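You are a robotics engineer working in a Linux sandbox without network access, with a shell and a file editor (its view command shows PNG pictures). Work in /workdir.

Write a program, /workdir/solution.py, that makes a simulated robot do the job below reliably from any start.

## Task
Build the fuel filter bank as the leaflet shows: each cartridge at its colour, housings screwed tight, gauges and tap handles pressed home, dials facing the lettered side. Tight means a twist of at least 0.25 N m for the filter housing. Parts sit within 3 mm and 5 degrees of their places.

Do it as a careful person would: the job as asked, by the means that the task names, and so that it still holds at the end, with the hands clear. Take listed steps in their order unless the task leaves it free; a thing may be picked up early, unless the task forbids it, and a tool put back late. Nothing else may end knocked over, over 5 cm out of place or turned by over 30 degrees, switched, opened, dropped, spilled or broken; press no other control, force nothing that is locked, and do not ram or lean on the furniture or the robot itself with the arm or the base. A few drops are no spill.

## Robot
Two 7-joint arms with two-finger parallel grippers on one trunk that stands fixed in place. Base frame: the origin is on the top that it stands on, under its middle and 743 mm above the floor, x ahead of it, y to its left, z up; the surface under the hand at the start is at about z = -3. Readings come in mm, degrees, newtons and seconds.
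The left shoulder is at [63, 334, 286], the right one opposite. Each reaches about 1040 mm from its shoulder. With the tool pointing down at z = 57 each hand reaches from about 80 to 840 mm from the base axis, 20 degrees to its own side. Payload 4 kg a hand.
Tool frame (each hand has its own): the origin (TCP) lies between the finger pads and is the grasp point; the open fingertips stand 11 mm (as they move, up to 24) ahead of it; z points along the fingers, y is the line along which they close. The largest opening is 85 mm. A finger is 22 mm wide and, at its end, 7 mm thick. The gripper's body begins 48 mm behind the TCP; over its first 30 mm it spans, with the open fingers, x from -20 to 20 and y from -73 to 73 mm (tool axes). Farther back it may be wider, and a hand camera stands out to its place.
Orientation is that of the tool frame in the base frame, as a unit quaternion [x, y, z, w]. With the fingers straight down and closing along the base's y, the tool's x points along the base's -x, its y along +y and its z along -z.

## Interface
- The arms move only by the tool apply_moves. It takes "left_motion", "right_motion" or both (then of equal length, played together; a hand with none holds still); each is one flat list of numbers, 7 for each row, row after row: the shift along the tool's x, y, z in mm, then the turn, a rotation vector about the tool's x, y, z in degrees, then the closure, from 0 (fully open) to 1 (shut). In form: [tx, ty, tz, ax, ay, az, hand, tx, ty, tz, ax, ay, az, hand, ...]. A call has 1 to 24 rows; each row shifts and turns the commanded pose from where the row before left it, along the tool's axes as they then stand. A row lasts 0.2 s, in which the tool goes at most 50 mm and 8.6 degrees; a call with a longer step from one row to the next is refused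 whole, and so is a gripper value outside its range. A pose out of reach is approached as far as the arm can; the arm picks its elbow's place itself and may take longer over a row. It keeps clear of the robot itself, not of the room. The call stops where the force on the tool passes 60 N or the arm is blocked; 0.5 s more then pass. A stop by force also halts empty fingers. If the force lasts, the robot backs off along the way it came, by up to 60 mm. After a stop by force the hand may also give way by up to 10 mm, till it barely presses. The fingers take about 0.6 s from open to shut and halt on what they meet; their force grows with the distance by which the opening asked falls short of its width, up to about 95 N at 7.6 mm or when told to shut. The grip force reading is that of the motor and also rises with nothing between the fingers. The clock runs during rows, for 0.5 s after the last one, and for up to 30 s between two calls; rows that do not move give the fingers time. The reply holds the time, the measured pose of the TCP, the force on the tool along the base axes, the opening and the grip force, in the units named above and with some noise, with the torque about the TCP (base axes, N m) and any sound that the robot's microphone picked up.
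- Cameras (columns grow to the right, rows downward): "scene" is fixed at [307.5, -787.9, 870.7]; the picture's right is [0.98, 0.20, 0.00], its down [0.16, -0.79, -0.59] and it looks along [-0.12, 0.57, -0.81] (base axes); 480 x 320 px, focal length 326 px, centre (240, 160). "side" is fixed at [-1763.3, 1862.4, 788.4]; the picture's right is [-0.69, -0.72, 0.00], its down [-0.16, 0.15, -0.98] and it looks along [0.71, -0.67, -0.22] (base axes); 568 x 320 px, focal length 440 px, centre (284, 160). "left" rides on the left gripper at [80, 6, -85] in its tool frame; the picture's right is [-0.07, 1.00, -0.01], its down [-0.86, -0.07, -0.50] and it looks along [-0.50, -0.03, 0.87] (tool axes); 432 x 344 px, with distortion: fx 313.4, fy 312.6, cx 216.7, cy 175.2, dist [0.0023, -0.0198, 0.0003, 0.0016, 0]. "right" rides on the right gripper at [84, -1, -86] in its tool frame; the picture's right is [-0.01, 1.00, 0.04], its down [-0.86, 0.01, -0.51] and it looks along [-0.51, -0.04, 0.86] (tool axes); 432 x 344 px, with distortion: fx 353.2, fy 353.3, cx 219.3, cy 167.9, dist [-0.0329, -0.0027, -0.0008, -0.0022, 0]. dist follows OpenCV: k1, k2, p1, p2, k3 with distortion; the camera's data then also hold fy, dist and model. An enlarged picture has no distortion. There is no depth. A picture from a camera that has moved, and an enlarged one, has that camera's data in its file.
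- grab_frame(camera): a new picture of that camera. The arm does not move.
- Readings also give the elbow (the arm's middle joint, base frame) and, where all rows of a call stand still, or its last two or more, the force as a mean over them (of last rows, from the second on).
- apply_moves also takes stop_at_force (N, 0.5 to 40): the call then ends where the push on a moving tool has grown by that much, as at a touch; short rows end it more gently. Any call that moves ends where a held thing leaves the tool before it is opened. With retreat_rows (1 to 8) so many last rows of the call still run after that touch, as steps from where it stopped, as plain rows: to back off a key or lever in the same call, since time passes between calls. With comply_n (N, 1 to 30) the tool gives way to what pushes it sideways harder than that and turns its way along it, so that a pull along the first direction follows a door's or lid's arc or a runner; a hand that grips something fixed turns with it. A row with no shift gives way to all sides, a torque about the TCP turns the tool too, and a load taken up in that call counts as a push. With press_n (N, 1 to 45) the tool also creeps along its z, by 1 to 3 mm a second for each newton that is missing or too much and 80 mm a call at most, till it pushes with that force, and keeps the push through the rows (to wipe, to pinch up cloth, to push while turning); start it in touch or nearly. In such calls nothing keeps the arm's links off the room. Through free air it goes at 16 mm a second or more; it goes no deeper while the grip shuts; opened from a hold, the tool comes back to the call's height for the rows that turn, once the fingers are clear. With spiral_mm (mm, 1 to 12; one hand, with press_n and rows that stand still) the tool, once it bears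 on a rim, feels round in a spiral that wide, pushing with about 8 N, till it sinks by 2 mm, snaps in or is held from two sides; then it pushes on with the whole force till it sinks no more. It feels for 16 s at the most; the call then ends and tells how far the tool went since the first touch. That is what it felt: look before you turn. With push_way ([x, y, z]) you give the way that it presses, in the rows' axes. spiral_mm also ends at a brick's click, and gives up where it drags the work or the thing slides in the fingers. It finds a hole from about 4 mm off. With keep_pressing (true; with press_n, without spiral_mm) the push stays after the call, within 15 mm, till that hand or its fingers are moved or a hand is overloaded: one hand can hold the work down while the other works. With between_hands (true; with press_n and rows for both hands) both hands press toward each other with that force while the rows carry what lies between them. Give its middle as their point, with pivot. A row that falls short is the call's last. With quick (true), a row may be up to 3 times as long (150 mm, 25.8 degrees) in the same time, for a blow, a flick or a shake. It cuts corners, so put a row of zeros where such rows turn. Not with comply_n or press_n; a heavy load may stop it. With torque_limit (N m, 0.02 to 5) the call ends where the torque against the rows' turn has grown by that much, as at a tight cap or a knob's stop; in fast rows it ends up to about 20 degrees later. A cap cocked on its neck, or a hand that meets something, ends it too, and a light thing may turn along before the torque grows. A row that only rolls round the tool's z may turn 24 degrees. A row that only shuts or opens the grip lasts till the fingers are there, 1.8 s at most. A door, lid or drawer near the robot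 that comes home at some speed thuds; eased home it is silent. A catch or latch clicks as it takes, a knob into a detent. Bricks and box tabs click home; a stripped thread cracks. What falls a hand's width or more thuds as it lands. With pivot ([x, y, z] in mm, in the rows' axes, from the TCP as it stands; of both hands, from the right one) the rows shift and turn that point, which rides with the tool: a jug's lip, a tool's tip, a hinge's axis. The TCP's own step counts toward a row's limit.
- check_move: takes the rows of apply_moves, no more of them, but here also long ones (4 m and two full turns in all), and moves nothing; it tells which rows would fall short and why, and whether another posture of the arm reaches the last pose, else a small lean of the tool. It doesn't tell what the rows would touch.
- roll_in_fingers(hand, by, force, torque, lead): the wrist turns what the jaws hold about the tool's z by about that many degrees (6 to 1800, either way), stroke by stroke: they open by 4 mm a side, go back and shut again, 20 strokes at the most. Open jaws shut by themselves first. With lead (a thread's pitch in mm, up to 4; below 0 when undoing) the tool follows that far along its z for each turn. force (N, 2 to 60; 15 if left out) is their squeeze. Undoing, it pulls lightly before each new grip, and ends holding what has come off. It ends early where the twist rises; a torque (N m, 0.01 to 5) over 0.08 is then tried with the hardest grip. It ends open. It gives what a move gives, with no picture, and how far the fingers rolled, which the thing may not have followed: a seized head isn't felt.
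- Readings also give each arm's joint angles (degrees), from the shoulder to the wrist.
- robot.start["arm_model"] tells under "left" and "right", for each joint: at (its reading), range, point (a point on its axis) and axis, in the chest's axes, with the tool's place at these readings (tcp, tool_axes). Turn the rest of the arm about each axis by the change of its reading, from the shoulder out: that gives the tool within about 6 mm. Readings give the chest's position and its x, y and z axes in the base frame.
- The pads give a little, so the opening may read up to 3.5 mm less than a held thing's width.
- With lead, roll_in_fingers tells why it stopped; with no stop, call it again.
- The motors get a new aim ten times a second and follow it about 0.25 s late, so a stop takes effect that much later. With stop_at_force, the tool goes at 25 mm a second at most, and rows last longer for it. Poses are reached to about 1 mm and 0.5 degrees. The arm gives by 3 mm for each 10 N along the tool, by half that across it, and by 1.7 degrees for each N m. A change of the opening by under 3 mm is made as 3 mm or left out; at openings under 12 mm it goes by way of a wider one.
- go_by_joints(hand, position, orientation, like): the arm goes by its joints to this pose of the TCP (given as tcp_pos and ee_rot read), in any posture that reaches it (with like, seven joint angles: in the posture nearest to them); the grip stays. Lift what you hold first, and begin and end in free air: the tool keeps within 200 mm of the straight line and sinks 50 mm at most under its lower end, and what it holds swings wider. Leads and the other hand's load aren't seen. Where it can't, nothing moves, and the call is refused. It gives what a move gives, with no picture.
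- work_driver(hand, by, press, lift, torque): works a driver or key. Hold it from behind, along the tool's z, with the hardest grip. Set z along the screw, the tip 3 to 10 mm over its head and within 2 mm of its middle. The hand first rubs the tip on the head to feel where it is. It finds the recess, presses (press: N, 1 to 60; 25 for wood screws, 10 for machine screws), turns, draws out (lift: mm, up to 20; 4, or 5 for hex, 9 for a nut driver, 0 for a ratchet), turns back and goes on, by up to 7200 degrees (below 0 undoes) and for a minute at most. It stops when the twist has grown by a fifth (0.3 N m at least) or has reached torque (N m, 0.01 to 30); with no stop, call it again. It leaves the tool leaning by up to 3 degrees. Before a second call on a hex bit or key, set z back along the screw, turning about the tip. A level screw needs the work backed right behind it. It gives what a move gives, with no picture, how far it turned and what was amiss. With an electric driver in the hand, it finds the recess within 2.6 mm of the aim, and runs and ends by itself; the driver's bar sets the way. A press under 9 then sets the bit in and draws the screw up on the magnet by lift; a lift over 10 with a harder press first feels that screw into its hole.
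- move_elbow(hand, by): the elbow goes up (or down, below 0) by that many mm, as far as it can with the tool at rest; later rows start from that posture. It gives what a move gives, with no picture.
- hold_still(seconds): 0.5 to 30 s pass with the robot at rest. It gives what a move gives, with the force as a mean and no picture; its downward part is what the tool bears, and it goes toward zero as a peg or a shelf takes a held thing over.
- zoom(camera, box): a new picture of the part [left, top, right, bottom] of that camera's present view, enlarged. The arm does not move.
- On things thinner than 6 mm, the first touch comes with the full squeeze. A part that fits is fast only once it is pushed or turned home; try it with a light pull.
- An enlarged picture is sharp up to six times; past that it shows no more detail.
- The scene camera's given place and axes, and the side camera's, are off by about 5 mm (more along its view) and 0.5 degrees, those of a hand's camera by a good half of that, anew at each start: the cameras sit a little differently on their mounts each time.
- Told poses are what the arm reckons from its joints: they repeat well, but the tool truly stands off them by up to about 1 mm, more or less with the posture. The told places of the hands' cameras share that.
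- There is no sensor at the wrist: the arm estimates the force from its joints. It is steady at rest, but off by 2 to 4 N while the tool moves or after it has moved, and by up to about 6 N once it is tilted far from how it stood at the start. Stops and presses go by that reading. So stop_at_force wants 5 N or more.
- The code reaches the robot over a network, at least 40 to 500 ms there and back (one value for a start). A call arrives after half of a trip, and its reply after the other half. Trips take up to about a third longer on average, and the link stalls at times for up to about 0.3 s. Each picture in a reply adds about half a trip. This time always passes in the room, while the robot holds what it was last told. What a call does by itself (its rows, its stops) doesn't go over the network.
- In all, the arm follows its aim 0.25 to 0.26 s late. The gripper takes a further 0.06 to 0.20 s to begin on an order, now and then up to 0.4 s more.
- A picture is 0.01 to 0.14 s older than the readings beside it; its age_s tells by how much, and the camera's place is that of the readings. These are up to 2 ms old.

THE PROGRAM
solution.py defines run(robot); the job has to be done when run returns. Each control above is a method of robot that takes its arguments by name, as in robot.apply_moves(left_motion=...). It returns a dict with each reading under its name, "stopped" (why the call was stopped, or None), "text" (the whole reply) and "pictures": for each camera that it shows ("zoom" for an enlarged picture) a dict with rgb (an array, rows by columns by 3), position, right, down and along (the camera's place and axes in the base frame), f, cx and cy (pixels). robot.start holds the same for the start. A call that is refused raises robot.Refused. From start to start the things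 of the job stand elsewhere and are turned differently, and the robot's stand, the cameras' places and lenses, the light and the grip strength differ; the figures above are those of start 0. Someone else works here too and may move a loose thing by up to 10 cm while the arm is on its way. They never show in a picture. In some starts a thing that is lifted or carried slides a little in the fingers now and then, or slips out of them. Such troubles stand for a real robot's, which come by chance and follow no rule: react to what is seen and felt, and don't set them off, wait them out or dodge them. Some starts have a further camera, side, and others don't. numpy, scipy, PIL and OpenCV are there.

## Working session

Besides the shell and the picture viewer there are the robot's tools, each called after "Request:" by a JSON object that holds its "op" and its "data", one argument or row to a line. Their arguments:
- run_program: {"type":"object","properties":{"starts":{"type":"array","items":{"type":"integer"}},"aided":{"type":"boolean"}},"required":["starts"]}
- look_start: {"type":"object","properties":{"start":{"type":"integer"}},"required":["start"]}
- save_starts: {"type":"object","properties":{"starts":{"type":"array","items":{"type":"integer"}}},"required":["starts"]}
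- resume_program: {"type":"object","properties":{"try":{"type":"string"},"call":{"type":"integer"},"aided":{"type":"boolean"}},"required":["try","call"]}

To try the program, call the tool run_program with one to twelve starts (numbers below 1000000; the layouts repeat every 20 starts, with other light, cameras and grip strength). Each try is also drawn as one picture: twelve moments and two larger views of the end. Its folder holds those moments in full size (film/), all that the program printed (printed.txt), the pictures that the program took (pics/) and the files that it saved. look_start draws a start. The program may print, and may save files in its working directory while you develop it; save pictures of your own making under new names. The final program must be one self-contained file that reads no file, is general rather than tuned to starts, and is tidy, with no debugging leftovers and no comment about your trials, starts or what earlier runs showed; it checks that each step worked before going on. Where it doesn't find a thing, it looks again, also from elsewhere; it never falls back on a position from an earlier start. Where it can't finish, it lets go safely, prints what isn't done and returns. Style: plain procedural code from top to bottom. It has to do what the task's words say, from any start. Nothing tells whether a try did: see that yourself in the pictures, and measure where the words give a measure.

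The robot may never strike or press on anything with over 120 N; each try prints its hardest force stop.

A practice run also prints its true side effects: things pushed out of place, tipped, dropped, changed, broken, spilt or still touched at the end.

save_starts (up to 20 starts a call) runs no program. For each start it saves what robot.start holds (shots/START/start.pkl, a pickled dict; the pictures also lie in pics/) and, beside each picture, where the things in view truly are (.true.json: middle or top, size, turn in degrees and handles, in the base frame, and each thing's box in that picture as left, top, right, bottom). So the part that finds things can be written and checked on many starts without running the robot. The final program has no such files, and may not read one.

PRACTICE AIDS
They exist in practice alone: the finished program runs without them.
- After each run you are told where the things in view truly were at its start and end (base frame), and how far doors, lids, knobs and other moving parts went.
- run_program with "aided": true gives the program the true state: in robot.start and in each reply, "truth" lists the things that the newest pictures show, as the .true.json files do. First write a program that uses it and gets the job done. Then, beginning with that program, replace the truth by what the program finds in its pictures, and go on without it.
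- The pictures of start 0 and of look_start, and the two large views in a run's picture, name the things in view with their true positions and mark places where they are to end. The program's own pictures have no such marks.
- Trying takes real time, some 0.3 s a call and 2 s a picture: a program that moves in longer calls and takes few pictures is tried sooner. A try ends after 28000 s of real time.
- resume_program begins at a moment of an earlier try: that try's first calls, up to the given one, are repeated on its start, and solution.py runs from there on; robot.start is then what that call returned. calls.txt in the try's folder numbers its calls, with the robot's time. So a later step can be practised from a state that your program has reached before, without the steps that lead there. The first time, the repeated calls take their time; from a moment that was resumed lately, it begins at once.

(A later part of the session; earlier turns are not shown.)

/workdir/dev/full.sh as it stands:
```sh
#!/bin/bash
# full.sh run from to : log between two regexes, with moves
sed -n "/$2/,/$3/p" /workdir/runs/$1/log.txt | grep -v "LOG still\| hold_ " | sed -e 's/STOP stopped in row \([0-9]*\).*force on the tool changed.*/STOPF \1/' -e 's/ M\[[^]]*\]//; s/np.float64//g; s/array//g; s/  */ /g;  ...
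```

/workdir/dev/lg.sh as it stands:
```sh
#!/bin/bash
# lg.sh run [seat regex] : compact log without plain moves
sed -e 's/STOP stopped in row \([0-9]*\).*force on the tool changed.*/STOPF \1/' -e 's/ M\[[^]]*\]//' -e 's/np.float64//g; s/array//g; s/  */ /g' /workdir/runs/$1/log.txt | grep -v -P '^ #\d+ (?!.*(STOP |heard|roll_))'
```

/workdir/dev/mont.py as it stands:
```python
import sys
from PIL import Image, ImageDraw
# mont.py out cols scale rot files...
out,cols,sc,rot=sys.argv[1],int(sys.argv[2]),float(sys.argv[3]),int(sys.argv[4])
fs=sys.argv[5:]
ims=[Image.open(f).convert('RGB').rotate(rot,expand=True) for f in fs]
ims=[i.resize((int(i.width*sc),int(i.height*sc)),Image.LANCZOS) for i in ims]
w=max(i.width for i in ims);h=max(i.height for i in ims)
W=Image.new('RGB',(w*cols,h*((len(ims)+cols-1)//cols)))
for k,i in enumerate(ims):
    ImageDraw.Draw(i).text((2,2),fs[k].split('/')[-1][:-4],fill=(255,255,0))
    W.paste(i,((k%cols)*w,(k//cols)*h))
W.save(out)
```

Request:
{"op": "run_program", "data": {
  "starts": [33,35,36,38,39,40,42,44,48]
}}

```text
start 33: the program ran to its end; ended at 2047 s after 1028 calls; force stops 1, the hardest at 60 N; side effects: none; picture: runs/026_start33/film.png
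truly, at the start (base frame, mm): seal ring middle [235.0, -239.0, 12.0], turned -88.0 degrees; core tube middle [414.0, -253.0, 35.0], turned -92.0 degrees; coarse cartridge middle [176.0, 146.0, 26.0], turned -87.0 degrees; end plug middle [178.0, -25.0, 6.0], turned 102.0 degrees; seal ring middle [230.0, -303.0, 12.0], turned 87.0 degrees; core tube middle [422.0, -314.0, 35.0], turned 5.0 degrees; medium cartridge middle [378.0, 212.0, 26.0], turned 118.0 degrees; end plug middle [154.0, -404.0, 6.0], turned -154.0 degrees; seal ring middle [221.0, -379.0, 12.0], turned 61.0 degrees; core tube middle [405.0, -370.0, 35.0], turned -128.0 degrees; fine cartridge middle [270.0, 312.0, 26.0], turned -72.0 degrees; end plug middle [136.0, -181.0, 6.0], turned 126.0 degrees; filter housing middle [441.0, 402.0, 17.0], turned -149.0 degrees; filter housing middle [423.0, 277.0, 17.0], turned -64.0 degrees; filter housing middle [409.0, 126.0, 17.0], turned -131.0 degrees; pressure gauge middle [359.0, -317.0, 12.0], turned -125.0 degrees
truly, at the end (base frame, mm): seal ring middle [275.0, 71.0, 29.0], turned -11.0 degrees; coarse cartridge middle [275.0, 71.0, 75.0], turned -50.0 degrees; end plug middle [276.0, -6.0, 109.0], turned 164.0 degrees; medium cartridge middle [276.0, -6.0, 75.0], turned 172.0 degrees; end plug middle [278.0, -82.0, 109.0], turned -107.0 degrees; seal ring middle [278.0, -82.0, 29.0], turned 42.0 degrees; fine cartridge middle [278.0, -82.0, 75.0], turned -44.0 degrees; end plug middle [275.0, 71.0, 109.0], turned -143.0 degrees; filter housing middle [274.0, 71.0, 80.0], turned 145.0 degrees; filter housing middle [276.0, -5.0, 80.0], turned 137.0 degrees; filter housing middle [278.0, -82.0, 80.0], turned 144.0 degrees; pressure gauge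 middle [303.0, -139.0, 61.0], turned -89.0 degrees; red tap handle middle [249.0, 128.0, 51.0], turned 91.0 degrees; pressure gauge middle [298.0, 129.0, 61.0], turned -90.0 degrees; green tap handle middle [254.0, -140.0, 51.0], turned -89.0 degrees; filter parts board middle [313.0, -313.0, 6.0], turned -96.0 degrees
Setback with a housing: a part lies otherwise than it seemed.
The filter bank is built.
 wall 2803 MB 331

start 35: the program ran to its end; ended at 2266 s after 1135 calls; force stops 0; side effects: none; picture: runs/026_start35/film.png
truly, at the start (base frame, mm): seal ring middle [233.0, -377.0, 16.0], turned 103.0 degrees; core tube middle [440.0, -327.0, 41.0], turned -21.0 degrees; coarse cartridge middle [305.0, 131.0, 31.0], turned 57.0 degrees; end plug middle [354.0, -549.0, 19.0], turned -177.0 degrees; seal ring middle [252.0, -455.0, 16.0], turned -63.0 degrees; core tube middle [446.0, -382.0, 41.0], turned -92.0 degrees; medium cartridge middle [410.0, 211.0, 31.0], turned 178.0 degrees; end plug middle [208.0, -353.0, 19.0], turned 97.0 degrees; seal ring middle [272.0, -527.0, 16.0], turned 99.0 degrees; core tube middle [461.0, -482.0, 41.0], turned -92.0 degrees; fine cartridge middle [284.0, 208.0, 31.0], turned 72.0 degrees; end plug middle [513.0, -378.0, 9.0], turned 34.0 degrees; filter housing middle [467.0, 371.0, 21.0], turned -115.0 degrees; filter housing middle [590.0, 249.0, 21.0], turned 155.0 degrees; filter housing middle [411.0, 84.0, 21.0], turned -131.0 degrees; pressure gauge middle [481.0, -284.0, 5.0], turned 59.0 degrees
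truly, at the end (base frame, mm): seal ring middle [288.0, -166.0, 34.0], turned 133.0 degrees; coarse cartridge middle [283.0, 5.0, 85.0], turned 88.0 degrees; end plug middle [286.0, -81.0, 123.0], turned -159.0 degrees; core tube middle [286.0, -81.0, 85.0], turned 30.0 degrees; medium cartridge middle [285.0, -82.0, 85.0], turned 102.0 degrees; end plug middle [289.0, -166.0, 123.0], turned -80.0 degrees; core tube middle [288.0, -166.0, 85.0], turned 39.0 degrees; fine cartridge middle [289.0, -166.0, 85.0], turned -1.0 degrees; end plug middle [283.0, 5.0, 123.0], turned 42.0 degrees; filter housing middle [289.0, -166.0, 91.0], turned -178.0 degrees; filter housing middle [286.0, -81.0, 91.0], turned -167.0 degrees; filter housing middle [283.0, 4.0, 91.0], turned -167.0 degrees; pressure gauge middle [307.0, 68.0, 70.0], turned -88.0 degrees; red tap handle middle [253.0, 66.0, 59.0], turned 92.0 degrees; pressure gauge middle [318.0, -228.0, 70.0], turned -87.0 degrees; green tap handle middle [264.0, -230.0, 59.0], turned -88.0 degrees
Setback with a plug: a part is no longer where it was.
Setback with a handle: the left hand missed the handle.
Setback with a handle: a part is no longer where it was.
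The filter bank is built.
 wall 3141 MB 363

start 36: the program ran to its end; ended at 2482 s after 1057 calls; force stops 0; side effects: none; picture: runs/026_start36/film.png
truly, at the start (base frame, mm): seal ring middle [196.0, -299.0, 11.0], turned 82.0 degrees; core tube middle [372.0, -313.0, 35.0], turned -30.0 degrees; coarse cartridge middle [250.0, 362.0, 25.0], turned -51.0 degrees; end plug middle [180.0, -65.0, 5.0], turned 49.0 degrees; seal ring middle [197.0, -368.0, 11.0], turned 84.0 degrees; core tube middle [384.0, -369.0, 35.0], turned 106.0 degrees; medium cartridge middle [384.0, 303.0, 25.0], turned -89.0 degrees; end plug middle [221.0, -157.0, 5.0], turned -110.0 degrees; seal ring middle [197.0, -446.0, 11.0], turned 102.0 degrees; core tube middle [379.0, -421.0, 35.0], turned 18.0 degrees; fine cartridge middle [210.0, 141.0, 25.0], turned 48.0 degrees; end plug middle [428.0, -172.0, 5.0], turned -89.0 degrees; filter housing middle [459.0, 464.0, 16.0], turned -34.0 degrees; filter housing middle [500.0, 238.0, 16.0], turned 70.0 degrees; filter housing middle [376.0, 241.0, 16.0], turned 157.0 degrees; pressure gauge middle [345.0, -384.0, 11.0], turned -171.0 degrees
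truly, at the end (base frame, mm): seal ring middle [288.0, 63.0, 28.0], turned 159.0 degrees; core tube middle [288.0, 63.0, 75.0], turned 86.0 degrees; coarse cartridge middle [289.0, 63.0, 75.0], turned -3.0 degrees; end plug middle [287.0, -15.0, 111.0], turned -14.0 degrees; seal ring middle [287.0, -16.0, 28.0], turned 80.0 degrees; core tube middle [287.0, -15.0, 75.0], turned -145.0 degrees; medium cartridge middle [287.0, -16.0, 75.0], turned -95.0 degrees; end plug middle [285.0, -95.0, 111.0], turned -109.0 degrees; seal ring middle [285.0, -94.0, 28.0], turned 92.0 degrees; core tube middle [285.0, -95.0, 75.0], turned 32.0 degrees; fine cartridge middle [285.0, -95.0, 75.0], turned 82.0 degrees; end plug middle [289.0, 63.0, 111.0], turned -7.0 degrees; filter housing middle [287.0, -16.0, 81.0], turned 172.0 degrees; filter housing middle [288.0, 63.0, 81.0], turned 175.0 degrees; filter housing middle [285.0, -95.0, 81.0], turned 174.0 degrees; pressure gauge middle [309.0, -154.0, 61.0], turned -91.0 degrees
Setback with a tube: the right arm was stopped (stopped in row 5 (right hand): the held thing left the tool; the commanded pose is now the measured one).
Setback with a handle: the right hand missed the handle.
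Setback with a handle: a part is no longer where it was.
The filter bank is built.
 wall 3296 MB 334

start 38: the program ran to its end; ended at 2073 s after 1015 calls; force stops 0; side effects: none; picture: runs/026_start38/film.png
truly, at the start (base frame, mm): seal ring middle [179.0, -500.0, 10.0], turned -47.0 degrees; core tube middle [329.0, -401.0, 34.0], turned -153.0 degrees; coarse cartridge middle [144.0, 34.0, 25.0], turned 70.0 degrees; end plug middle [168.0, -306.0, 4.0], turned -126.0 degrees; seal ring middle [226.0, -552.0, 10.0], turned -46.0 degrees; core tube middle [342.0, -436.0, 34.0], turned -33.0 degrees; medium cartridge middle [351.0, 156.0, 25.0], turned -163.0 degrees; end plug middle [362.0, -186.0, 4.0], turned -38.0 degrees; seal ring middle [268.0, -608.0, 10.0], turned -52.0 degrees; core tube middle [383.0, -496.0, 34.0], turned -63.0 degrees; fine cartridge middle [323.0, 296.0, 25.0], turned 28.0 degrees; end plug middle [211.0, -216.0, 4.0], turned 115.0 degrees; filter housing middle [450.0, 211.0, 16.0], turned -63.0 degrees; filter housing middle [147.0, 140.0, 42.0], turned -99.0 degrees; filter housing middle [390.0, 37.0, 16.0], turned 32.0 degrees; pressure gauge middle [449.0, -434.0, 1.0], turned 173.0 degrees
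truly, at the end (base frame, mm): seal ring middle [293.0, -166.0, 27.0], turned 97.0 degrees; core tube middle [279.0, -12.0, 74.0], turned -115.0 degrees; coarse cartridge middle [280.0, -12.0, 74.0], turned 99.0 degrees; end plug middle [294.0, -166.0, 108.0], turned -90.0 degrees; seal ring middle [280.0, -12.0, 27.0], turned -171.0 degrees; core tube middle [286.0, -89.0, 74.0], turned 100.0 degrees; medium cartridge middle [286.0, -89.0, 74.0], turned -111.0 degrees; end plug middle [280.0, -12.0, 108.0], turned -38.0 degrees; seal ring middle [286.0, -89.0, 27.0], turned 131.0 degrees; core tube middle [293.0, -166.0, 74.0], turned 85.0 degrees; fine cartridge middle [293.0, -166.0, 74.0], turned 42.0 degrees; end plug middle [286.0, -90.0, 108.0], turned 168.0 degrees; filter housing middle [286.0, -89.0, 79.0], turned -107.0 degrees; filter housing middle [280.0, -12.0, 79.0], turned 169.0 degrees; filter housing middle [293.0, -166.0, 79.0], turned -174.0 degrees; pressure gauge middle [323.0, -221.0, 60.0], turned -85.0 degrees
Setback with a housing: a part is no longer where it was.
The filter bank is built.
 wall 2991 MB 358

start 39: the program ran to its end; ended at 329 s after 164 calls; force stops 0; side effects: none; picture: runs/026_start39/film.png
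truly, at the start (base frame, mm): seal ring middle [237.0, 116.0, 14.0], turned 84.0 degrees; core tube middle [399.0, 140.0, 38.0], turned 41.0 degrees; coarse cartridge middle [228.0, 649.0, 28.0], turned -93.0 degrees; end plug middle [340.0, 333.0, 7.0], turned 125.0 degrees; seal ring middle [238.0, 50.0, 14.0], turned -82.0 degrees; core tube middle [404.0, 47.0, 38.0], turned -143.0 degrees; medium cartridge middle [260.0, 792.0, 28.0], turned -146.0 degrees; end plug middle [144.0, 182.0, 7.0], turned -170.0 degrees; seal ring middle [247.0, -23.0, 14.0], turned 92.0 degrees; core tube middle [442.0, 4.0, 38.0], turned 3.0 degrees; fine cartridge middle [111.0, 575.0, 28.0], turned -73.0 degrees; end plug middle [162.0, -67.0, 7.0], turned -33.0 degrees; filter housing middle [457.0, 769.0, 19.0], turned 23.0 degrees; filter housing middle [339.0, 666.0, 19.0], turned -12.0 degrees; filter housing middle [376.0, 523.0, 19.0], turned -114.0 degrees; pressure gauge middle [323.0, 17.0, 14.0], turned -16.0 degrees
truly, at the end (base frame, mm): seal ring middle [243.0, 436.0, 38.0], turned -58.0 degrees; core tube middle [399.0, 140.0, 38.0], turned 41.0 degrees; coarse cartridge middle [228.0, 649.0, 28.0], turned -93.0 degrees; end plug middle [340.0, 333.0, 7.0], turned 125.0 degrees; seal ring middle [238.0, 50.0, 14.0], turned -82.0 degrees; core tube middle [404.0, 47.0, 38.0], turned -143.0 degrees; medium cartridge middle [260.0, 792.0, 28.0], turned -146.0 degrees; end plug middle [144.0, 182.0, 7.0], turned -170.0 degrees; seal ring middle [247.0, -22.0, 14.0], turned 92.0 degrees; core tube middle [442.0, 4.0, 38.0], turned 3.0 degrees; fine cartridge middle [111.0, 575.0, 28.0], turned -73.0 degrees; end plug middle [162.0, -67.0, 7.0], turned -33.0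 degrees; filter housing middle [457.0, 769.0, 19.0], turned 23.0 degrees; filter housing middle [339.0, 666.0, 19.0], turned -12.0 degrees; filter housing middle [376.0, 523.0, 19.0], turned -114.0 degrees; pressure gauge middle [324.0, 17.0, 14.0], turned -16.0 degrees
Setback with a ring: no hand reaches the top of the ring.
Setback with a ring: no hand reaches the top of the ring.
Setback with a ring: no hand reaches the top of the ring.
Setback with a ring: no hand reaches the top of the ring.
Setback with a ring: no hand reaches the top of the ring.
Setback with a ring: no hand reaches the top of the ring.
Setback with a ring: no hand reaches the top of the ring.
Setback with a ring: no hand reaches the top of the ring.
Setback with a ring: no hand reaches the top of the ring.
Setback with a ring: no hand reaches the top of the ring.
Not done: ring, ring, ring, tube, tube, tube, yellow cartridge, red cartridge, blue cartridge, plug, plug, plug, housing, housing, housing, red handle, green handle, gauge, gauge.
 wall 912 MB 354

start 40: the program ran to its end; ended at 2538 s after 1258 calls; force stops 0; side effects: none; picture: runs/026_start40/film.png
truly, at the start (base frame, mm): seal ring middle [206.0, -330.0, 16.0], turned 70.0 degrees; core tube middle [360.0, -326.0, 39.0], turned -168.0 degrees; coarse cartridge middle [388.0, 305.0, 30.0], turned 51.0 degrees; end plug middle [220.0, -141.0, 10.0], turned -14.0 degrees; seal ring middle [207.0, -399.0, 16.0], turned 102.0 degrees; core tube middle [395.0, -404.0, 39.0], turned 105.0 degrees; medium cartridge middle [301.0, 187.0, 30.0], turned -146.0 degrees; end plug middle [475.0, -514.0, 10.0], turned 169.0 degrees; seal ring middle [202.0, -475.0, 16.0], turned 94.0 degrees; core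 tube middle [371.0, -479.0, 39.0], turned -7.0 degrees; fine cartridge middle [429.0, 239.0, 30.0], turned 20.0 degrees; end plug middle [360.0, -161.0, 10.0], turned -41.0 degrees; filter housing middle [308.0, 428.0, 47.0], turned -115.0 degrees; filter housing middle [556.0, 261.0, 21.0], turned 138.0 degrees; filter housing middle [410.0, 153.0, 21.0], turned -70.0 degrees; pressure gauge middle [305.0, -328.0, 16.0], turned 2.0 degrees
truly, at the end (base frame, mm): core tube middle [265.0, 35.0, 78.0], turned -164.0 degrees; coarse cartridge middle [265.0, 35.0, 78.0], turned 44.0 degrees; end plug middle [279.0, -117.0, 112.0], turned -15.0 degrees; core tube middle [272.0, -42.0, 78.0], turned 107.0 degrees; medium cartridge middle [272.0, -41.0, 78.0], turned -109.0 degrees; end plug middle [272.0, -41.0, 112.0], turned 171.0 degrees; core tube middle [279.0, -118.0, 78.0], turned 117.0 degrees; fine cartridge middle [279.0, -118.0, 78.0], turned 83.0 degrees; end plug middle [265.0, 35.0, 112.0], turned -5.0 degrees; filter housing middle [265.0, 34.0, 84.0], turned 96.0 degrees; filter housing middle [279.0, -118.0, 84.0], turned 139.0 degrees; filter housing middle [272.0, -42.0, 84.0], turned 139.0 degrees; pressure gauge middle [308.0, -172.0, 65.0], turned -84.0 degrees; red tap handle middle [236.0, 89.0, 55.0], turned 95.0 degrees; pressure gauge middle [284.0, 93.0, 65.0], turned -84.0 degrees; green tap handle middle [260.0, -176.0, 55.0], turned 95.0 degrees
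Setback with a ring: the ring is not on its seat.
Setback with a plug: the right hand missed the plug.
Setback with a plug: a part is no longer where it was.
The filter bank is built.
 wall 3371 MB 362

start 42: the program ran to its end; ended at 2291 s after 1145 calls; force stops 1, the hardest at 60 N; side effects: none; picture: runs/026_start42/film.png
truly, at the start (base frame, mm): seal ring middle [320.0, -525.0, 13.0], turned 121.0 degrees; core tube middle [526.0, -464.0, 40.0], turned -120.0 degrees; coarse cartridge middle [278.0, 127.0, 29.0], turned -11.0 degrees; end plug middle [569.0, -506.0, 6.0], turned 107.0 degrees; seal ring middle [330.0, -599.0, 13.0], turned -83.0 degrees; core tube middle [517.0, -544.0, 40.0], turned 97.0 degrees; medium cartridge middle [333.0, 196.0, 29.0], turned -174.0 degrees; end plug middle [212.0, -385.0, 6.0], turned 48.0 degrees; seal ring middle [353.0, -681.0, 13.0], turned -73.0 degrees; core tube middle [525.0, -641.0, 40.0], turned 155.0 degrees; fine cartridge middle [236.0, 54.0, 29.0], turned -56.0 degrees; end plug middle [349.0, -399.0, 13.0], turned 112.0 degrees; filter housing middle [233.0, 312.0, 19.0], turned 2.0 degrees; filter housing middle [397.0, 132.0, 49.0], turned -87.0 degrees; filter housing middle [404.0, 16.0, 19.0], turned -42.0 degrees; pressure gauge middle [455.0, -417.0, 3.0], turned -48.0 degrees
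truly, at the end (base frame, mm): seal ring middle [285.0, -121.0, 33.0], turned -114.0 degrees; core tube middle [284.0, -121.0, 85.0], turned 9.0 degrees; coarse cartridge middle [285.0, -121.0, 85.0], turned -85.0 degrees; end plug middle [285.0, -121.0, 124.0], turned -128.0 degrees; seal ring middle [295.0, -208.0, 33.0], turned -80.0 degrees; core tube middle [304.0, -296.0, 85.0], turned -152.0 degrees; medium cartridge middle [294.0, -209.0, 85.0], turned 110.0 degrees; end plug middle [304.0, -296.0, 124.0], turned -103.0 degrees; seal ring middle [304.0, -296.0, 33.0], turned -70.0 degrees; core tube middle [294.0, -208.0, 85.0], turned -102.0 degrees; fine cartridge middle [304.0, -296.0, 85.0], turned 170.0 degrees; end plug middle [294.0, -209.0, 124.0], turned -159.0 degrees; filter housing middle [304.0, -296.0, 91.0], turned -158.0 degrees; filter housing middle [285.0, -121.0, 91.0], turned -94.0 degrees; filter housing middle [294.0, -209.0, 91.0], turned -138.0 degrees; pressure gauge middle [338.0, -358.0, 69.0], turned -84.0 degrees
Setback with a tube: a part is no longer where it was.
Setback with a plug: the left arm was stopped (stopped in row 7 (left hand): the held thing left the tool; the commanded pose is now the measured one).
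Setback with a plug: a part is no longer where it was.
The filter bank is built.
 wall 3108 MB 360

start 44: the program ran to its end; ended at 2467 s after 1265 calls; force stops 0; side effects: none; picture: runs/026_start44/film.png
truly, at the start (base frame, mm): seal ring middle [219.0, -234.0, 11.0], turned -111.0 degrees; core tube middle [407.0, -232.0, 35.0], turned -11.0 degrees; coarse cartridge middle [299.0, 360.0, 25.0], turned -145.0 degrees; end plug middle [210.0, -451.0, 4.0], turned -70.0 degrees; seal ring middle [210.0, -306.0, 11.0], turned 103.0 degrees; core tube middle [382.0, -304.0, 35.0], turned -143.0 degrees; medium cartridge middle [327.0, 445.0, 25.0], turned -91.0 degrees; end plug middle [430.0, -13.0, 4.0], turned 64.0 degrees; seal ring middle [200.0, -377.0, 11.0], turned 97.0 degrees; core tube middle [407.0, -391.0, 35.0], turned -101.0 degrees; fine cartridge middle [352.0, 241.0, 25.0], turned -35.0 degrees; end plug middle [432.0, -387.0, 4.0], turned -93.0 degrees; filter housing middle [458.0, 502.0, 16.0], turned 114.0 degrees; filter housing middle [422.0, 351.0, 16.0], turned 147.0 degrees; filter housing middle [414.0, 148.0, 16.0], turned 160.0 degrees; pressure gauge middle [473.0, -250.0, 1.0], turned 113.0 degrees
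truly, at the end (base frame, mm): seal ring middle [252.0, -52.0, 28.0], turned -88.0 degrees; core tube middle [262.0, 107.0, 76.0], turned -75.0 degrees; coarse cartridge middle [263.0, 107.0, 76.0], turned -98.0 degrees; end plug middle [253.0, -52.0, 111.0], turned -61.0 degrees; seal ring middle [262.0, 108.0, 28.0], turned 146.0 degrees; core tube middle [253.0, -52.0, 76.0], turned -45.0 degrees; medium cartridge middle [258.0, 28.0, 76.0], turned -103.0 degrees; end plug middle [262.0, 107.0, 111.0], turned 126.0 degrees; seal ring middle [258.0, 28.0, 28.0], turned 8.0 degrees; core tube middle [257.0, 28.0, 76.0], turned 32.0 degrees; fine cartridge middle [253.0, -52.0, 76.0], turned -45.0 degrees; end plug middle [258.0, 28.0, 111.0], turned -82.0 degrees; filter housing middle [253.0, -52.0, 81.0], turned -8.0 degrees; filter housing middle [258.0, 28.0, 81.0], turned -10.0 degrees; filter housing middle [262.0, 107.0, 81.0], turned -15.0 degrees; pressure gauge middle [291.0, 165.0, 61.0], turned -95.0 degrees
Setback with a ring: the left arm was stopped (stopped (left hand): the held thing left the tool; the commanded pose is now the measured one).
Setback with a ring: a part lies otherwise than it seemed.
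Setback with a ring: the ring is not on its seat.
The filter bank is built.
 wall 3301 MB 364

start 48: the program ran to its end; ended at 2273 s after 1013 calls; force stops 1, the hardest at 60 N; side effects: none; picture: runs/026_start48/film.png
truly, at the start (base frame, mm): seal ring middle [178.0, -240.0, 15.0], turned -74.0 degrees; core tube middle [344.0, -198.0, 40.0], turned -48.0 degrees; coarse cartridge middle [154.0, 498.0, 30.0], turned -96.0 degrees; end plug middle [458.0, -442.0, 9.0], turned -36.0 degrees; seal ring middle [200.0, -307.0, 15.0], turned -60.0 degrees; core tube middle [361.0, -259.0, 40.0], turned -143.0 degrees; medium cartridge middle [353.0, 344.0, 30.0], turned 176.0 degrees; end plug middle [283.0, -418.0, 9.0], turned 42.0 degrees; seal ring middle [223.0, -384.0, 15.0], turned -78.0 degrees; core tube middle [402.0, -330.0, 40.0], turned -4.0 degrees; fine cartridge middle [411.0, 218.0, 30.0], turned 94.0 degrees; end plug middle [446.0, -39.0, 9.0], turned -114.0 degrees; filter housing middle [467.0, 454.0, 48.0], turned -82.0 degrees; filter housing middle [489.0, 258.0, 20.0], turned 86.0 degrees; filter housing middle [394.0, 104.0, 20.0], turned 83.0 degrees; pressure gauge middle [513.0, -307.0, 5.0], turned 22.0 degrees
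truly, at the end (base frame, mm): seal ring middle [305.0, 148.0, 33.0], turned 28.0 degrees; core tube middle [306.0, 147.0, 82.0], turned 55.0 degrees; coarse cartridge middle [306.0, 148.0, 82.0], turned -149.0 degrees; end plug middle [301.0, 67.0, 118.0], turned -2.0 degrees; seal ring middle [300.0, 65.0, 33.0], turned -10.0 degrees; core tube middle [300.0, 66.0, 82.0], turned -50.0 degrees; medium cartridge middle [300.0, 66.0, 82.0], turned 146.0 degrees; end plug middle [296.0, -15.0, 118.0], turned 99.0 degrees; seal ring middle [295.0, -16.0, 33.0], turned -86.0 degrees; core tube middle [296.0, -15.0, 82.0], turned 67.0 degrees; fine cartridge middle [295.0, -15.0, 82.0], turned 15.0 degrees; end plug middle [306.0, 147.0, 118.0], turned -27.0 degrees; filter housing middle [306.0, 148.0, 88.0], turned 90.0 degrees; filter housing middle [300.0, 66.0, 88.0], turned 57.0 degrees; filter housing middle [295.0, -16.0, 88.0], turned 28.0 degrees; pressure gauge middle [335.0, 207.0, 67.0], turned -94.0 degrees
The filter bank is built.
 wall 3152 MB 366
```

```bash
cd /workdir; for s in 33 42 48; do echo == $s; grep -n -B7 -A3 "STOP.*60\.\|STOP.*60 N\|limit" runs/026_start$s/log.txt | grep -v "LOG still" | sed 's/np.float64//g; s/M\[[^]]*\]//; s/.push_way.: \[[^]]*\]//' | cut -c1-200 | head -24; done
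```

```text
== 33
1105-  LOG on seat gauge [ 0.1 -0.   1.7] [ 0.1  0.  -0.6] 0.91
1106-   #961 t1924.8 apply l  p[298.1, 128.7, 153.4] F[-0.9, 2.1, -1.0]  w0.0 g63.6  
1107-   #962 t1925.8 go_by l  p[299.2, 130.0, 163.5] F[-2.2, 1.4, -0.4]  w0.0 g63.7  
1108-   #963 t1926.8 hold_ l {'seconds': 0.5} p[298.9, 130.1, 163.1] F[-2.3, 1.3, -0.4]  w0.0 g63.3  
1109-   #964 t1929.0 apply l {'stop_at_force': 8} p[298.9, 130.3, 124.8] F[-0.4, 1.5, -1.0]  w0.0 g63.7  
1110-   #965 t1931.1 apply l {'stop_at_force': 8} p[298.4, 130.1, 116.7] F[1.1, 1.4, 1.6]  w0.0 g63.0 STOP stopped in row 7 (left hand): the force on the tool changed by as much as was asked; the comm
1111-  LOG touched gauge [-0.2  0.1  1.6]
1112:   #966 t1932.4 apply l {'press_n': 45, } p[300.1, 128.5, 115.4] F[-1.4, 1.3, 1.3]  w0.0 g63.4 STOP stopped in row 4 (left hand): the force on the tool passed its limit at 60 N (the readings are 
1113-  LOG felt gauge [ 1.5 -1.5  0.3]
1114-   #967 t1934.0 apply l  p[298.6, 129.5, 175.5] F[-0.3, 0.6, -1.1]  w0.0 g63.9  stops so far: 1, the hardest at 60 N
1115-SEAT 18 ('gauge', None) wall 2666
--
1167-   #1015 t2017.1 apply l  p[304.6, -140.6, 151.0] F[0.8, 0.1, -0.2]  w30.4 g0.0  stops so far: 1, the hardest at 60 N
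1168-   #1016 t2018.2 hold_ l {'seconds': 0.5} p[304.5, -140.4, 150.7] F[0.6, 0.3, -0.4]  w30.4 g0.1  stops so far: 1, the hardest at 60 N
1169-  LOG on seat gauge [-0.  -0.4  2.2] [0.5 0.2 0.2] 0.89
1170-   #1018 t2019.7 apply l  p[304.5, -140.4, 150.7] F[0.7, 0.2, -0.4]  w0.0 g62.3  stops so far: 1, the hardest at 60 N
1171-   #1019 t2029.5 go_by l  p[304.5, -138.9, 162.9] F[-0.9, 1.7, -0.2]  w0.0 g62.4  stops so far: 1, the hardest at 60 N
1172-   #1020 t2030.6 hold_ l {'seconds': 0.5} p[304.5, -138.8, 162.9] F[-0.9, 1.7, -0.2]  w0.0 g62.2  stops so far: 1, the hardest at 60 N
1173-   #1021 t2032.8 apply l {'stop_at_force': 8} p[304.6, -138.3, 124.5] F[-0.3, 0.6, -0.1]  w0.0 g62.0  stops so far: 1, the hardest at 60 N
1174:   #1022 t2035.1 apply l {'stop_at_force': 8} p[304.7, -138.9, 116.2] F[-1.3, 0.8, 1.1]  w0.0 g62.4 STOP stopped in row 9 (left hand): the force on the tool changed by as much as was asked; the c
1175-  LOG touched gauge [ 0.3 -0.3  1.2]
1176-   #1023 t2036.9 apply l {'press_n': 45, } p[306.4, -141.7, 114.8] F[-5.4, 10.2, 44.2]  w0.0 g74.3  heard: snap | stops so far: 1, the hardest at 60 N
1177-  LOG felt gauge [ 2.  -3.1 -0.2]
== 42
1296-   #1132 t2269.3 go_by l  p[549.1, 249.7, 369.9] F[-0.7, -2.9, -1.7]  w32.3 g0.0  
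1297-   #1133 t2272.6 go_by l  p[187.3, 479.0, 400.7] F[0.0, -2.1, -1.5]  w32.3 g0.1  
1298-   #1134 t2276.2 go_by r  p[338.0, -357.5, 177.2] F[-0.6, 1.9, 0.1]  w0.0 g33.2  
1299-   #1135 t2277.2 hold_ r {'seconds': 0.5} p[338.1, -357.9, 177.6] F[-0.6, 1.9, 0.0]  w0.0 g32.7  
1300-   #1136 t2279.4 apply r {'stop_at_force': 8} p[337.7, -357.6, 137.2] F[-1.4, -0.1, 1.2]  w0.0 g33.4  
1301-   #1137 t2281.6 apply r {'stop_at_force': 8} p[338.9, -357.9, 129.2] F[-0.4, -0.1, 3.0]  w0.0 g33.4 STOP stopped in row 8 (right hand): the force on the tool changed by as much as was asked; the
1302-  LOG touched gauge [ 0.6 -0.   1.7]
1303:   #1138 t2282.9 apply r {'press_n': 45, } p[341.5, -358.0, 128.0] F[-0.8, 0.9, 3.4]  w0.0 g33.0 STOP stopped in row 4 (right hand): the force on the tool passed its limit at 60 N (the readings a
1304-  LOG felt gauge [ 3.2 -0.1  0.5]
1305-   #1139 t2284.6 apply r  p[338.2, -357.9, 187.7] F[-0.7, -0.8, -1.4]  w0.0 g33.5  stops so far: 1, the hardest at 60 N
1306-   #1140 t2287.6 go_by l  p[256.3, 328.3, 400.2] F[-2.0, -3.3, -1.3]  w32.3 g0.0  stops so far: 1, the hardest at 60 N
== 48
1148-  LOG on seat gauge [-0.  -0.2  1.7] [ 0.6  0.1 -1.6] 0.72
1149-   #1003 t2254.3 apply l  p[317.7, -78.1, 156.6] F[0.6, -0.9, -2.9]  w0.0 g68.0  
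1150-   #1004 t2255.6 go_by l  p[317.6, -77.9, 171.9] F[-0.8, -1.6, -1.5]  w0.0 g67.6  
1151-   #1005 t2257.0 hold_ l {'seconds': 0.5} p[317.6, -78.1, 171.8] F[-0.8, -1.6, -1.6]  w0.0 g67.5  
1152-   #1006 t2259.5 apply l {'stop_at_force': 8} p[317.9, -77.9, 132.9] F[-1.1, -1.3, 0.6]  w0.0 g67.7  
1153-   #1007 t2262.0 apply l {'stop_at_force': 8} p[317.9, -78.3, 125.4] F[-1.4, -2.1, 1.5]  w0.0 g68.1 STOP stopped in row 8 (left hand): the force on the tool changed by as much as was asked; the c
1154-  LOG touched gauge [-0.1 -0.5  1.8]
1155:   #1008 t2263.7 apply l {'press_n': 45, } p[320.0, -80.4, 124.1] F[-1.1, 0.6, 1.1]  w0.0 g66.8 STOP stopped in row 4 (left hand): the force on the tool passed its limit at 60 N (the readings are
1156-  LOG felt gauge [ 2.  -2.6  0.5]
1157-   #1009 t2265.6 apply l  p[317.3, -77.1, 184.3] F[-0.4, -2.0, -0.6]  w0.0 g67.3  stops so far: 1, the hardest at 60 N
1158-   #1010 t2269.3 go_by l  p[256.1, 328.2, 400.1] F[-0.1, -1.6, -1.2]  w0.0 g66.9  stops so far: 1, the hardest at 60 N
```

```bash
cd /workdir && for s in 39 40 44; do echo == $s; bash dev/lg.sh 026_start$s | grep -v "LOG still\|LOG tray" | cut -c1-170 | awk '/^SEAT 0 /{p=1} /^SEAT 3 /{exit} p' | grep -v "FIT seat\|CHECKP" | head -$([ $s = 39 ] && echo 9 || echo 60); done; grep "bank scale" runs/026_start39/log.txt
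```

```text
== 39
SEAT 0 ('ring', None) wall 759
 LOG PLAN ('ring', None) left 41 [237. 117. 14.] {'width': (7.3), 'open': (13.3), 'tilt': 0, 'spin': 300, 'top': 1}
 LOG confirm ring [237. 117. 14.] [0.95] [-0. 0.3 0.4] [ 0. 0. -0.]
 LOG ring depth [ 0.3 -0.3 -1.6]
 FIT in hand [-0.42 -0.27 0.89 -0.45 0.36 0.04 0. 0. 0. ] [0.9]
 FIT in hand [-0.04 0.04 0.08 -0.3 -0.22 -0.02 0. 0. 0. ] [0.93]
 LOG lowered ring [-0.6 0.4 29.7]
 LOG on seat ring [-0.3 -0.4 7.1] [ -2.7 -14.7 -0.4] 0.98
Setback with a ring: no hand reaches the top of the ring.
== 40
SEAT 0 ('ring', None) wall 824
 LOG PLAN ('ring', None) left 21 [ 206. -330. 16.] {'width': (7.0), 'open': (13.0), 'tilt': 0, 'spin': 150, 'top': 1}
 LOG confirm ring [ 206. -330. 16.] [0.97] [ 0.2 0. -0. ] [ 0. -0. 0.]
 LOG ring depth [ 0.2 -0.2 -0.9]
 FIT in hand [ 0.16 -0.23 0.66 -1.04 -0.61 -0.02 0. 0. 0. ] [0.92]
 FIT in hand [-0.11 0.07 0.21 -0.14 -0.35 0.01 0. 0. 0. ] [0.98]
 LOG lowered ring [-0.1 0.5 27.9]
 LOG on seat ring [-0.1 -0.6 6.2] [ 0.8 -16.3 -0.5] 0.92
 LOG wipe [ 0.3 -0.2 11.8]
 LOG touched ring [-0.2 0.2 -0.7]
 LOG felt ring [-0.2 -0.1 -0.9]
 LOG on seat ring [ 0.5 -0.6 -0.7] [-0.9 0.2 0. ] 0.93
SEAT 1 ('ring', None) wall 923
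 LOG PLAN ('ring', None) left 33 [ 207. -399. 16.] {'width': (7.0), 'open': (13.0), 'tilt': 3, 'spin': 225, 'top': 1}
 LOG confirm ring [ 207. -399. 16.] [0.97] [ 0. 0.2 -0. ] [ 0. -0. 0.]
 LOG ring depth [ 0. -0.2 -1.2]
 FIT in hand [-0.48 -0.09 0.27 -0.23 -0.4 0.09 0. 0. 0. ] [0.95]
 FIT in hand [-0.02 0.08 0.28 -0.35 -0.32 -0. 0. 0. 0. ] [0.95]
 LOG lowered ring [-0.2 0.7 28.3]
 LOG on seat ring [-0.3 0.4 5.8] [-7.2 7.2 -0.1] 0.28
 LOG on seat ring [-0.5 0.4 -1.9] [-5.4 3.2 -0.1] 0.38
 LOG on seat ring [ 0.6 -0.9 6.9] [ 7.5 14.8 -0.4] 0.37
 LOG wipe [-0. 0. 12.1]
 LOG touched ring [ 0.6 0. -4. ]
 LOG felt ring [ 0.6 0. -4. ]
 LOG on seat ring [-0.1 -0.1 -0.7] [-3.7 0.3 0. ] 0.34
 LOG on seat ring [-0.5 -0.3 -2.2] [-6.5 -1.6 0.1] 0.33
 LOG on seat ring [-0.4 0.5 5.6] [ -8.1 -11.7 -0.2] 0.32
 LOG wipe [-0.7 -0.5 12.1]
 LOG touched ring [ 1.1 0.2 -4.1]
 LOG felt ring [ 1.1 0.2 -4.1]
 LOG on seat ring [-0.3 -0.2 0.5] [1.1 3.3 0.1] 0.35
 LOG on seat ring [ 0.1 0.2 -1.1] [-1.5 -1.9 0.1] 0.31
 LOG on seat ring [-0.3 0.4 6. ] [ -8.5 -11.3 -0.1] 0.33
 LOG wipe [-0.2 -0.5 12.1]
 LOG touched ring [ 0.5 0.7 -4.1]
 LOG felt ring [ 0.5 0.7 -4.1]
 LOG on seat ring [ 0.4 -0.5 7.4] [-10.3 10.2 0.1] 0.32
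 LOG on seat ring [-0.1 0.6 7. ] [ 11. -10.7 0. ] 0.38
 LOG on seat ring [ 0.2 -0.3 4.5] [-14. 12.6 -0. ] 0.37
 LOG wipe [-0.1 0.2 12.1]
 LOG touched ring [-0.1 -0.3 -4.1]
 LOG felt ring [-0.1 -0.3 -4.1]
 LOG on seat ring [-0.1 -0.2 5.6] [-7.7 8.3 0.1] 0.3
 LOG on seat ring [ 0.3 -0.3 7.9] [-9.8 9.7 0.1] 0.3
 LOG on seat ring [-0.9 0. -2. ] [-8.3 2.8 -0. ] 0.34
 LOG perched 0.2
Setback with a ring: the ring is not on its seat.
 #294 t587.8 go_by r p[292.5, -7.6, 242.7] F[1.0, 0.4, 0.5] w85.1 g0.0 heard: thud
 LOG candidate ('ring', None) [ 319. -189. 4.] 0.35
 LOG confirm ring [ 319. -189. 4.] [0.23, 0.14, 0.16, 0.19, 0.15, 0.07, 0.06, 0.08, 0.05, 0.15] [-0.1 -0.2 0. ] [0. 0. 0.]
 LOG confirm ring [ 319. -189. 4.] [0.23, 0.15, 0.12, 0.16, 0.16, 0.16, 0.09, 0.11, 0.08, 0.09] [-0.4 -1. 0. ] [-0. -0. 0.]
 LOG candidate ('ring', None) [ 256. -199. 4.] 0.34
 LOG confirm ring [ 256. -199. 4.] [0.15, 0.15, 0.14, 0.06, 0.05, 0.1, -0.02, 0.12, -0.04, 0.13] [ 1.4 3.9 -1. ] [ 2. -1. 0.]
 LOG confirm ring [ 256. -199. 4.] [0.23, 0.08, 0.24, 0.11, 0.22, 0.13, -0.03, 0.15, 0.04, 0.09] [-1.4 3.1 3.6] [17. 4. 1.]
 LOG candidate ('ring', None) [330. 104. -1.] 0.3
 LOG confirm ring [330. 104. -1.] [0.11, 0.02, 0.05, 0.05, 0.08, 0.03, -0.05, -0.04, -0.06, -0.04] [-1.4 0.5 -0. ] [ 0. 0. -0.]
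 LOG confirm ring [330. 104. -1.] [0.11, 0.08, 0.08, 0.05, 0.09, 0.01, -0.04, -0.02, 0.0, -0.02] [-1.4 0.1 -0. ] [ 0. -0. 0.]
 LOG candidate ('ring', None) [ 348. -130. -1.] 0.3
 LOG candidate ('ring', None) [334. 24. -1.] 0.26
== 44
SEAT 0 ('ring', None) wall 912
 LOG PLAN ('ring', None) left 19 [ 219. -235. 10.] {'width': (7.3), 'open': (13.3), 'tilt': 0, 'spin': 75, 'top': 1}
 LOG confirm ring [ 219. -235. 10.] [0.99] [0.4 0.5 0. ] [-0. 0. 0.]
 LOG ring depth [ 0.2 -0.1 -0.3]
 FIT in hand [ 0.07 -0.11 0.01 0.29 -0.49 0.02 0. 0. 0. ] [0.95]
 #114 t309.8 go_by l p[212.4, -216.9, 136.3] F[-0.8, 2.5, -4.3] w4.1 g0.1 STOP stopped (left hand): the held thing left the tool; the commanded pose is now the measured o
Setback with a ring: the left arm was stopped (stopped (left hand): the held thing left the tool; the commanded pose is now the measured one).
 LOG candidate ('ring', None) [ 224. -226. 10.] 0.87
 LOG PLAN ('ring', None) left 19 [ 224. -226. 10.] {'width': (7.3), 'open': (13.3), 'tilt': 0, 'spin': 120, 'top': 1}
 LOG confirm ring [ 224. -226. 10.] [0.38, 0.91] [ 1.4 0.6 -1.1] [-13. 9. 1.]
Setback with a ring: a part lies otherwise than it seemed.
 LOG PLAN ('ring', None) left 20 [ 210. -307. 10.] {'width': (7.3), 'open': (13.3), 'tilt': 0, 'spin': 120, 'top': 1}
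 LOG confirm ring [ 210. -307. 10.] [0.98] [0.9 0.5 0.4] [-0. -0. -0.]
 LOG ring depth [ 0.4 -0. -0.6]
 FIT in hand [-0.17 0.18 0.38 -0.43 -0.15 0.01 0. 0. 0. ] [0.97]
 FIT in hand [-0.1 0.06 0.25 -0.09 -0.46 -0.01 0. 0. 0. ] [0.97]
 LOG lowered ring [-0.5 0.3 29.5]
 LOG on seat ring [0.2 0.4 0. ] [ 1.2 -0.4 -0. ] 0.92
SEAT 1 ('ring', None) wall 1055
 LOG PLAN ('ring', None) left 22 [ 200. -378. 10.] {'width': (7.3), 'open': (13.3), 'tilt': 0, 'spin': 210, 'top': 1}
 LOG confirm ring [ 200. -378. 10.] [0.99] [1.2 0.2 0.4] [-0. -0. -0.]
 LOG ring depth [-0.2 -0. -0.5]
 FIT in hand [-0.38 -0.13 0.09 -0.61 -0.38 0.06 0. 0. 0. ] [0.94]
 FIT in hand [-0.16 0.35 0.39 -0.94 -0.33 0.01 0. 0. 0. ] [0.97]
 LOG lowered ring [-0.1 -0.3 29.1]
 LOG on seat ring [ 0.4 -0.1 3.9] [-3.1 -0.8 0. ] 0.32
 LOG on seat ring [-0.7 0.5 -2.3] [-6.5 3.2 0. ] 0.34
 LOG on seat ring [-0.2 0.6 8.3] [ -7.3 -11. -0.3] 0.29
 LOG wipe [ 0. -0.5 13.2]
 LOG touched ring [-1. -0.5 10.4]
 LOG felt ring [-0.7 -0.1 -3.9]
 LOG on seat ring [0.4 0.9 6.9] [ 4.6 -14.4 0.5] 0.4
 LOG on seat ring [-0.9 -0.3 6.3] [-4. 13. 0.6] 0.34
 LOG on seat ring [-0.2 0.6 8.9] [ -6.7 -10.9 -0.2] 0.33
 LOG wipe [ 0.3 -0.3 13. ]
 LOG touched ring [-0.2 -0.2 -3.8]
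 LOG felt ring [-0.2 -0.2 -3.8]
 LOG on seat ring [ 0.4 -0.3 4.4] [-13.3 -8.8 0.2] 0.32
 LOG on seat ring [-1. -0.2 6.5] [-3.8 12.3 0.4] 0.33
 LOG on seat ring [-0.2 0.6 8.9] [ -6.8 -10.8 -0.3] 0.32
 LOG wipe [ 0. -0.5 12.9]
 LOG touched ring [ 0.1 -0.7 -0.1]
 LOG felt ring [-0.2 -0.9 -0.6]
 LOG on seat ring [ 0. 0.1 -1.1] [-2.6 -1.1 -0.1] 0.33
 LOG on seat ring [0.2 0.4 7.3] [-10.2 -9.7 -0. ] 0.31
 LOG on seat ring [-0.3 0.7 8.6] [ -6.8 -10.3 -0.2] 0.34
 LOG wipe [ 0.5 -0.5 13.2]
 LOG touched ring [-0.7 0.7 -0.2]
 LOG felt ring [-0.1 0.1 -0.5]
 LOG on seat ring [-0.1 -0.1 7.2] [10.3 9.7 0. ] 0.33
 LOG on seat ring [-0.5 0.5 -1.7] [-4.7 3.1 -0. ] 0.35
 LOG on seat ring [-0.4 0.6 8.7] [ -6.2 -10.2 -0.2] 0.36
 LOG perched 0.17083333333333334
Setback with a ring: the ring is not on its seat.
 LOG candidate ('ring', None) [205. 30. -3.] 0.51
 LOG confirm ring [205. 30. -3.] [0.16, 0.02, -0.01, -0.0, 0.21, 0.19, 0.22, 0.06, 0.16, -0.02] [-3.8 -7. 0.1] [-0. 0. 0.]
 LOG confirm ring [205. 30. -3.] [0.26, 0.3, 0.2, 0.33, -0.01, 0.11, 0.13, 0.15, -0.04, -0.08] [-0.1 1.8 3. ] [-18. 4. 0.]
 LOG candidate ('ring', None) [ 225. -209. 10.] 0.45
 LOG confirm ring [ 225. -209. 10.] [0.23, 0.18, 0.16, 0.22, 0.15, 0.21, 0.06, 0.07, 0.12, 0.06] [-0.5 -0.9 0.1] [0. 0. 0.]
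 LOG confirm ring [ 225. -209. 10.] [0.17, 0.14, 0.12, 0.08, 0.1, 0.11, 0.15, 0.01, 0.12, 0.06] [-0.3 0.5 -0. ] [-0. 0. 0.]
  LOG bank scale 1.0458428546343472 [246.33 356.51  29.08] -86.37341868821703
```

```bash
cd /workdir && for s in 40 44; do bash dev/full.sh 026_start$s "SEAT 1 " "SEAT 2 " 150 | awk '/FIT seat/{p=1} p{print} /on seat/{exit}'; ls runs/026_start$s/fits | grep onseat | head -5 | tr '\n' ' '; grep -n thud runs/026_start$s/log.txt | cut -c1-120; bash dev/lg.sh 026_start$s | grep "PLAN ('ring"; done
```

```text
 FIT seat [ 0.06 -0.42 0.01] [0.89]
 #176 apply l feel p[270.0 -19.6 90.5] F[-0.2 -0.8 -0.7] w7.1 g79.8 
 #177 apply l p[270.1 -19.7 90.8] F[0.0 -1.0 -0.8] w7.1 g80.2 
 #179 apply l p[269.9 -20.2 91.9] F[0.0 -1.2 -1.3] w7.1 g79.9 
 #181 apply l p[269.9 -19.3 91.6] F[-0.1 -0.6 -1.3] w7.1 g80.1 
 #183 apply l feel p[269.6 -18.7 83.6] F[-0.1 -0.8 -1.0] w7.1 g79.7 
 LOG lowered ring [-0.2 0.7 28.3]
 #185 apply l p[269.7 -18.7 83.8] F[-0.2 -0.9 -0.9] w12.9 g0.2 
 #186 apply l p[270.2 -17.9 91.2] F[-0.4 0.7 -1.3] w12.9 g0.1 
 #187 apply l p[270.2 -18.0 91.2] F[-0.2 0.7 -1.3] w29.9 g0.0 
 #188 apply l p[268.2 -15.4 144.1] F[-1.3 0.3 -1.4] w29.9 g0.0 
 LOG on seat ring [-0.3 0.4 5.8] [-7.2 7.2 -0.1] 0.28
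0141_onseat.png 0156_onseat.png 0190_onseat.png 0196_onseat.png 0199_onseat.png 317:   #294 t587.8 go_by r  p[292.5, -7.6, 242.7] F[1.0, 0.4, 0.5] M[0.0, 0.32, -0.18] w85.1 g0.0  heard: thud
 LOG PLAN ('ring', None) left 21 [ 206. -330. 16.] {'width': (7.0), 'open': (13.0), 'tilt': 0, 'spin': 150, 'top': 1}
 LOG PLAN ('ring', None) left 33 [ 207. -399. 16.] {'width': (7.0), 'open': (13.0), 'tilt': 3, 'spin': 225, 'top': 1}
 LOG PLAN ('ring', None) left 25 [246. 487. -1.] {'width': (7.0), 'open': (13.0), 'tilt': 0, 'spin': 225, 'top': 1}
 LOG PLAN ('ring', None) right 36 [ 202. -475. 16.] {'width': (7.0), 'open': (13.0), 'tilt': 4, 'spin': 225, 'top': 1}
 FIT seat [0.42 0.25 0.12] [0.89]
 #183 apply l feel p[259.3 48.7 88.3] F[1.5 2.1 -1.9] w7.3 g25.1 
 #184 apply l p[259.3 48.8 88.7] F[1.6 2.1 -2.0] w7.3 g25.4 
 #186 apply l feel p[259.3 48.7 80.5] F[0.7 4.4 -0.1] w7.3 g25.6 
 LOG lowered ring [-0.1 -0.3 29.1]
 #188 apply l p[259.3 48.7 80.6] F[0.7 4.4 -0.1] w12.7 g0.1 
 #189 apply l p[259.9 48.4 88.0] F[-0.4 2.1 -3.7] w12.7 g0.0 
 #190 apply l p[259.8 48.5 87.8] F[-0.1 2.3 -4.2] w30.0 g0.0 
 #191 apply l p[258.8 47.5 141.1] F[2.3 1.7 -3.9] w30.0 g0.1 
 LOG on seat ring [ 0.4 -0.1 3.9] [-3.1 -0.8 0. ] 0.32
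0163_onseat.png 0193_onseat.png 0197_onseat.png 0200_onseat.png 0216_onseat.png  LOG PLAN ('ring', None) left 19 [ 219. -235. 10.] {'width': (7.3), 'open': (13.3), 'tilt': 0, 'spin': 75, 'top': 1}
 LOG PLAN ('ring', None) left 19 [ 224. -226. 10.] {'width': (7.3), 'open': (13.3), 'tilt': 0, 'spin': 120, 'top': 1}
 LOG PLAN ('ring', None) left 20 [ 210. -307. 10.] {'width': (7.3), 'open': (13.3), 'tilt': 0, 'spin': 120, 'top': 1}
 LOG PLAN ('ring', None) left 22 [ 200. -378. 10.] {'width': (7.3), 'open': (13.3), 'tilt': 0, 'spin': 210, 'top': 1}
 LOG PLAN ('ring', None) left 16 [211. 30. 28.] {'width': (7.3), 'open': (13.3), 'tilt': 0, 'spin': 0, 'top': 1}
 LOG PLAN ('ring', None) right 63 [ 226. -226. 9.] {'width': (7.3), 'open': (13.3), 'tilt': 0, 'spin': 0, 'top': 1}
```

```bash
cd /workdir && python dev/mont.py v/a.png 4 0.9 0 runs/026_start40/fits/0{175_*inhand,190_onseat,196_onseat}.png $(ls runs/026_start40/fits/*onseat.png | sed -n 6p) runs/026_start44/fits/0{182_*inhand,193_onseat,197_onseat,216_onseat}.png
```

```text
(no output)
```

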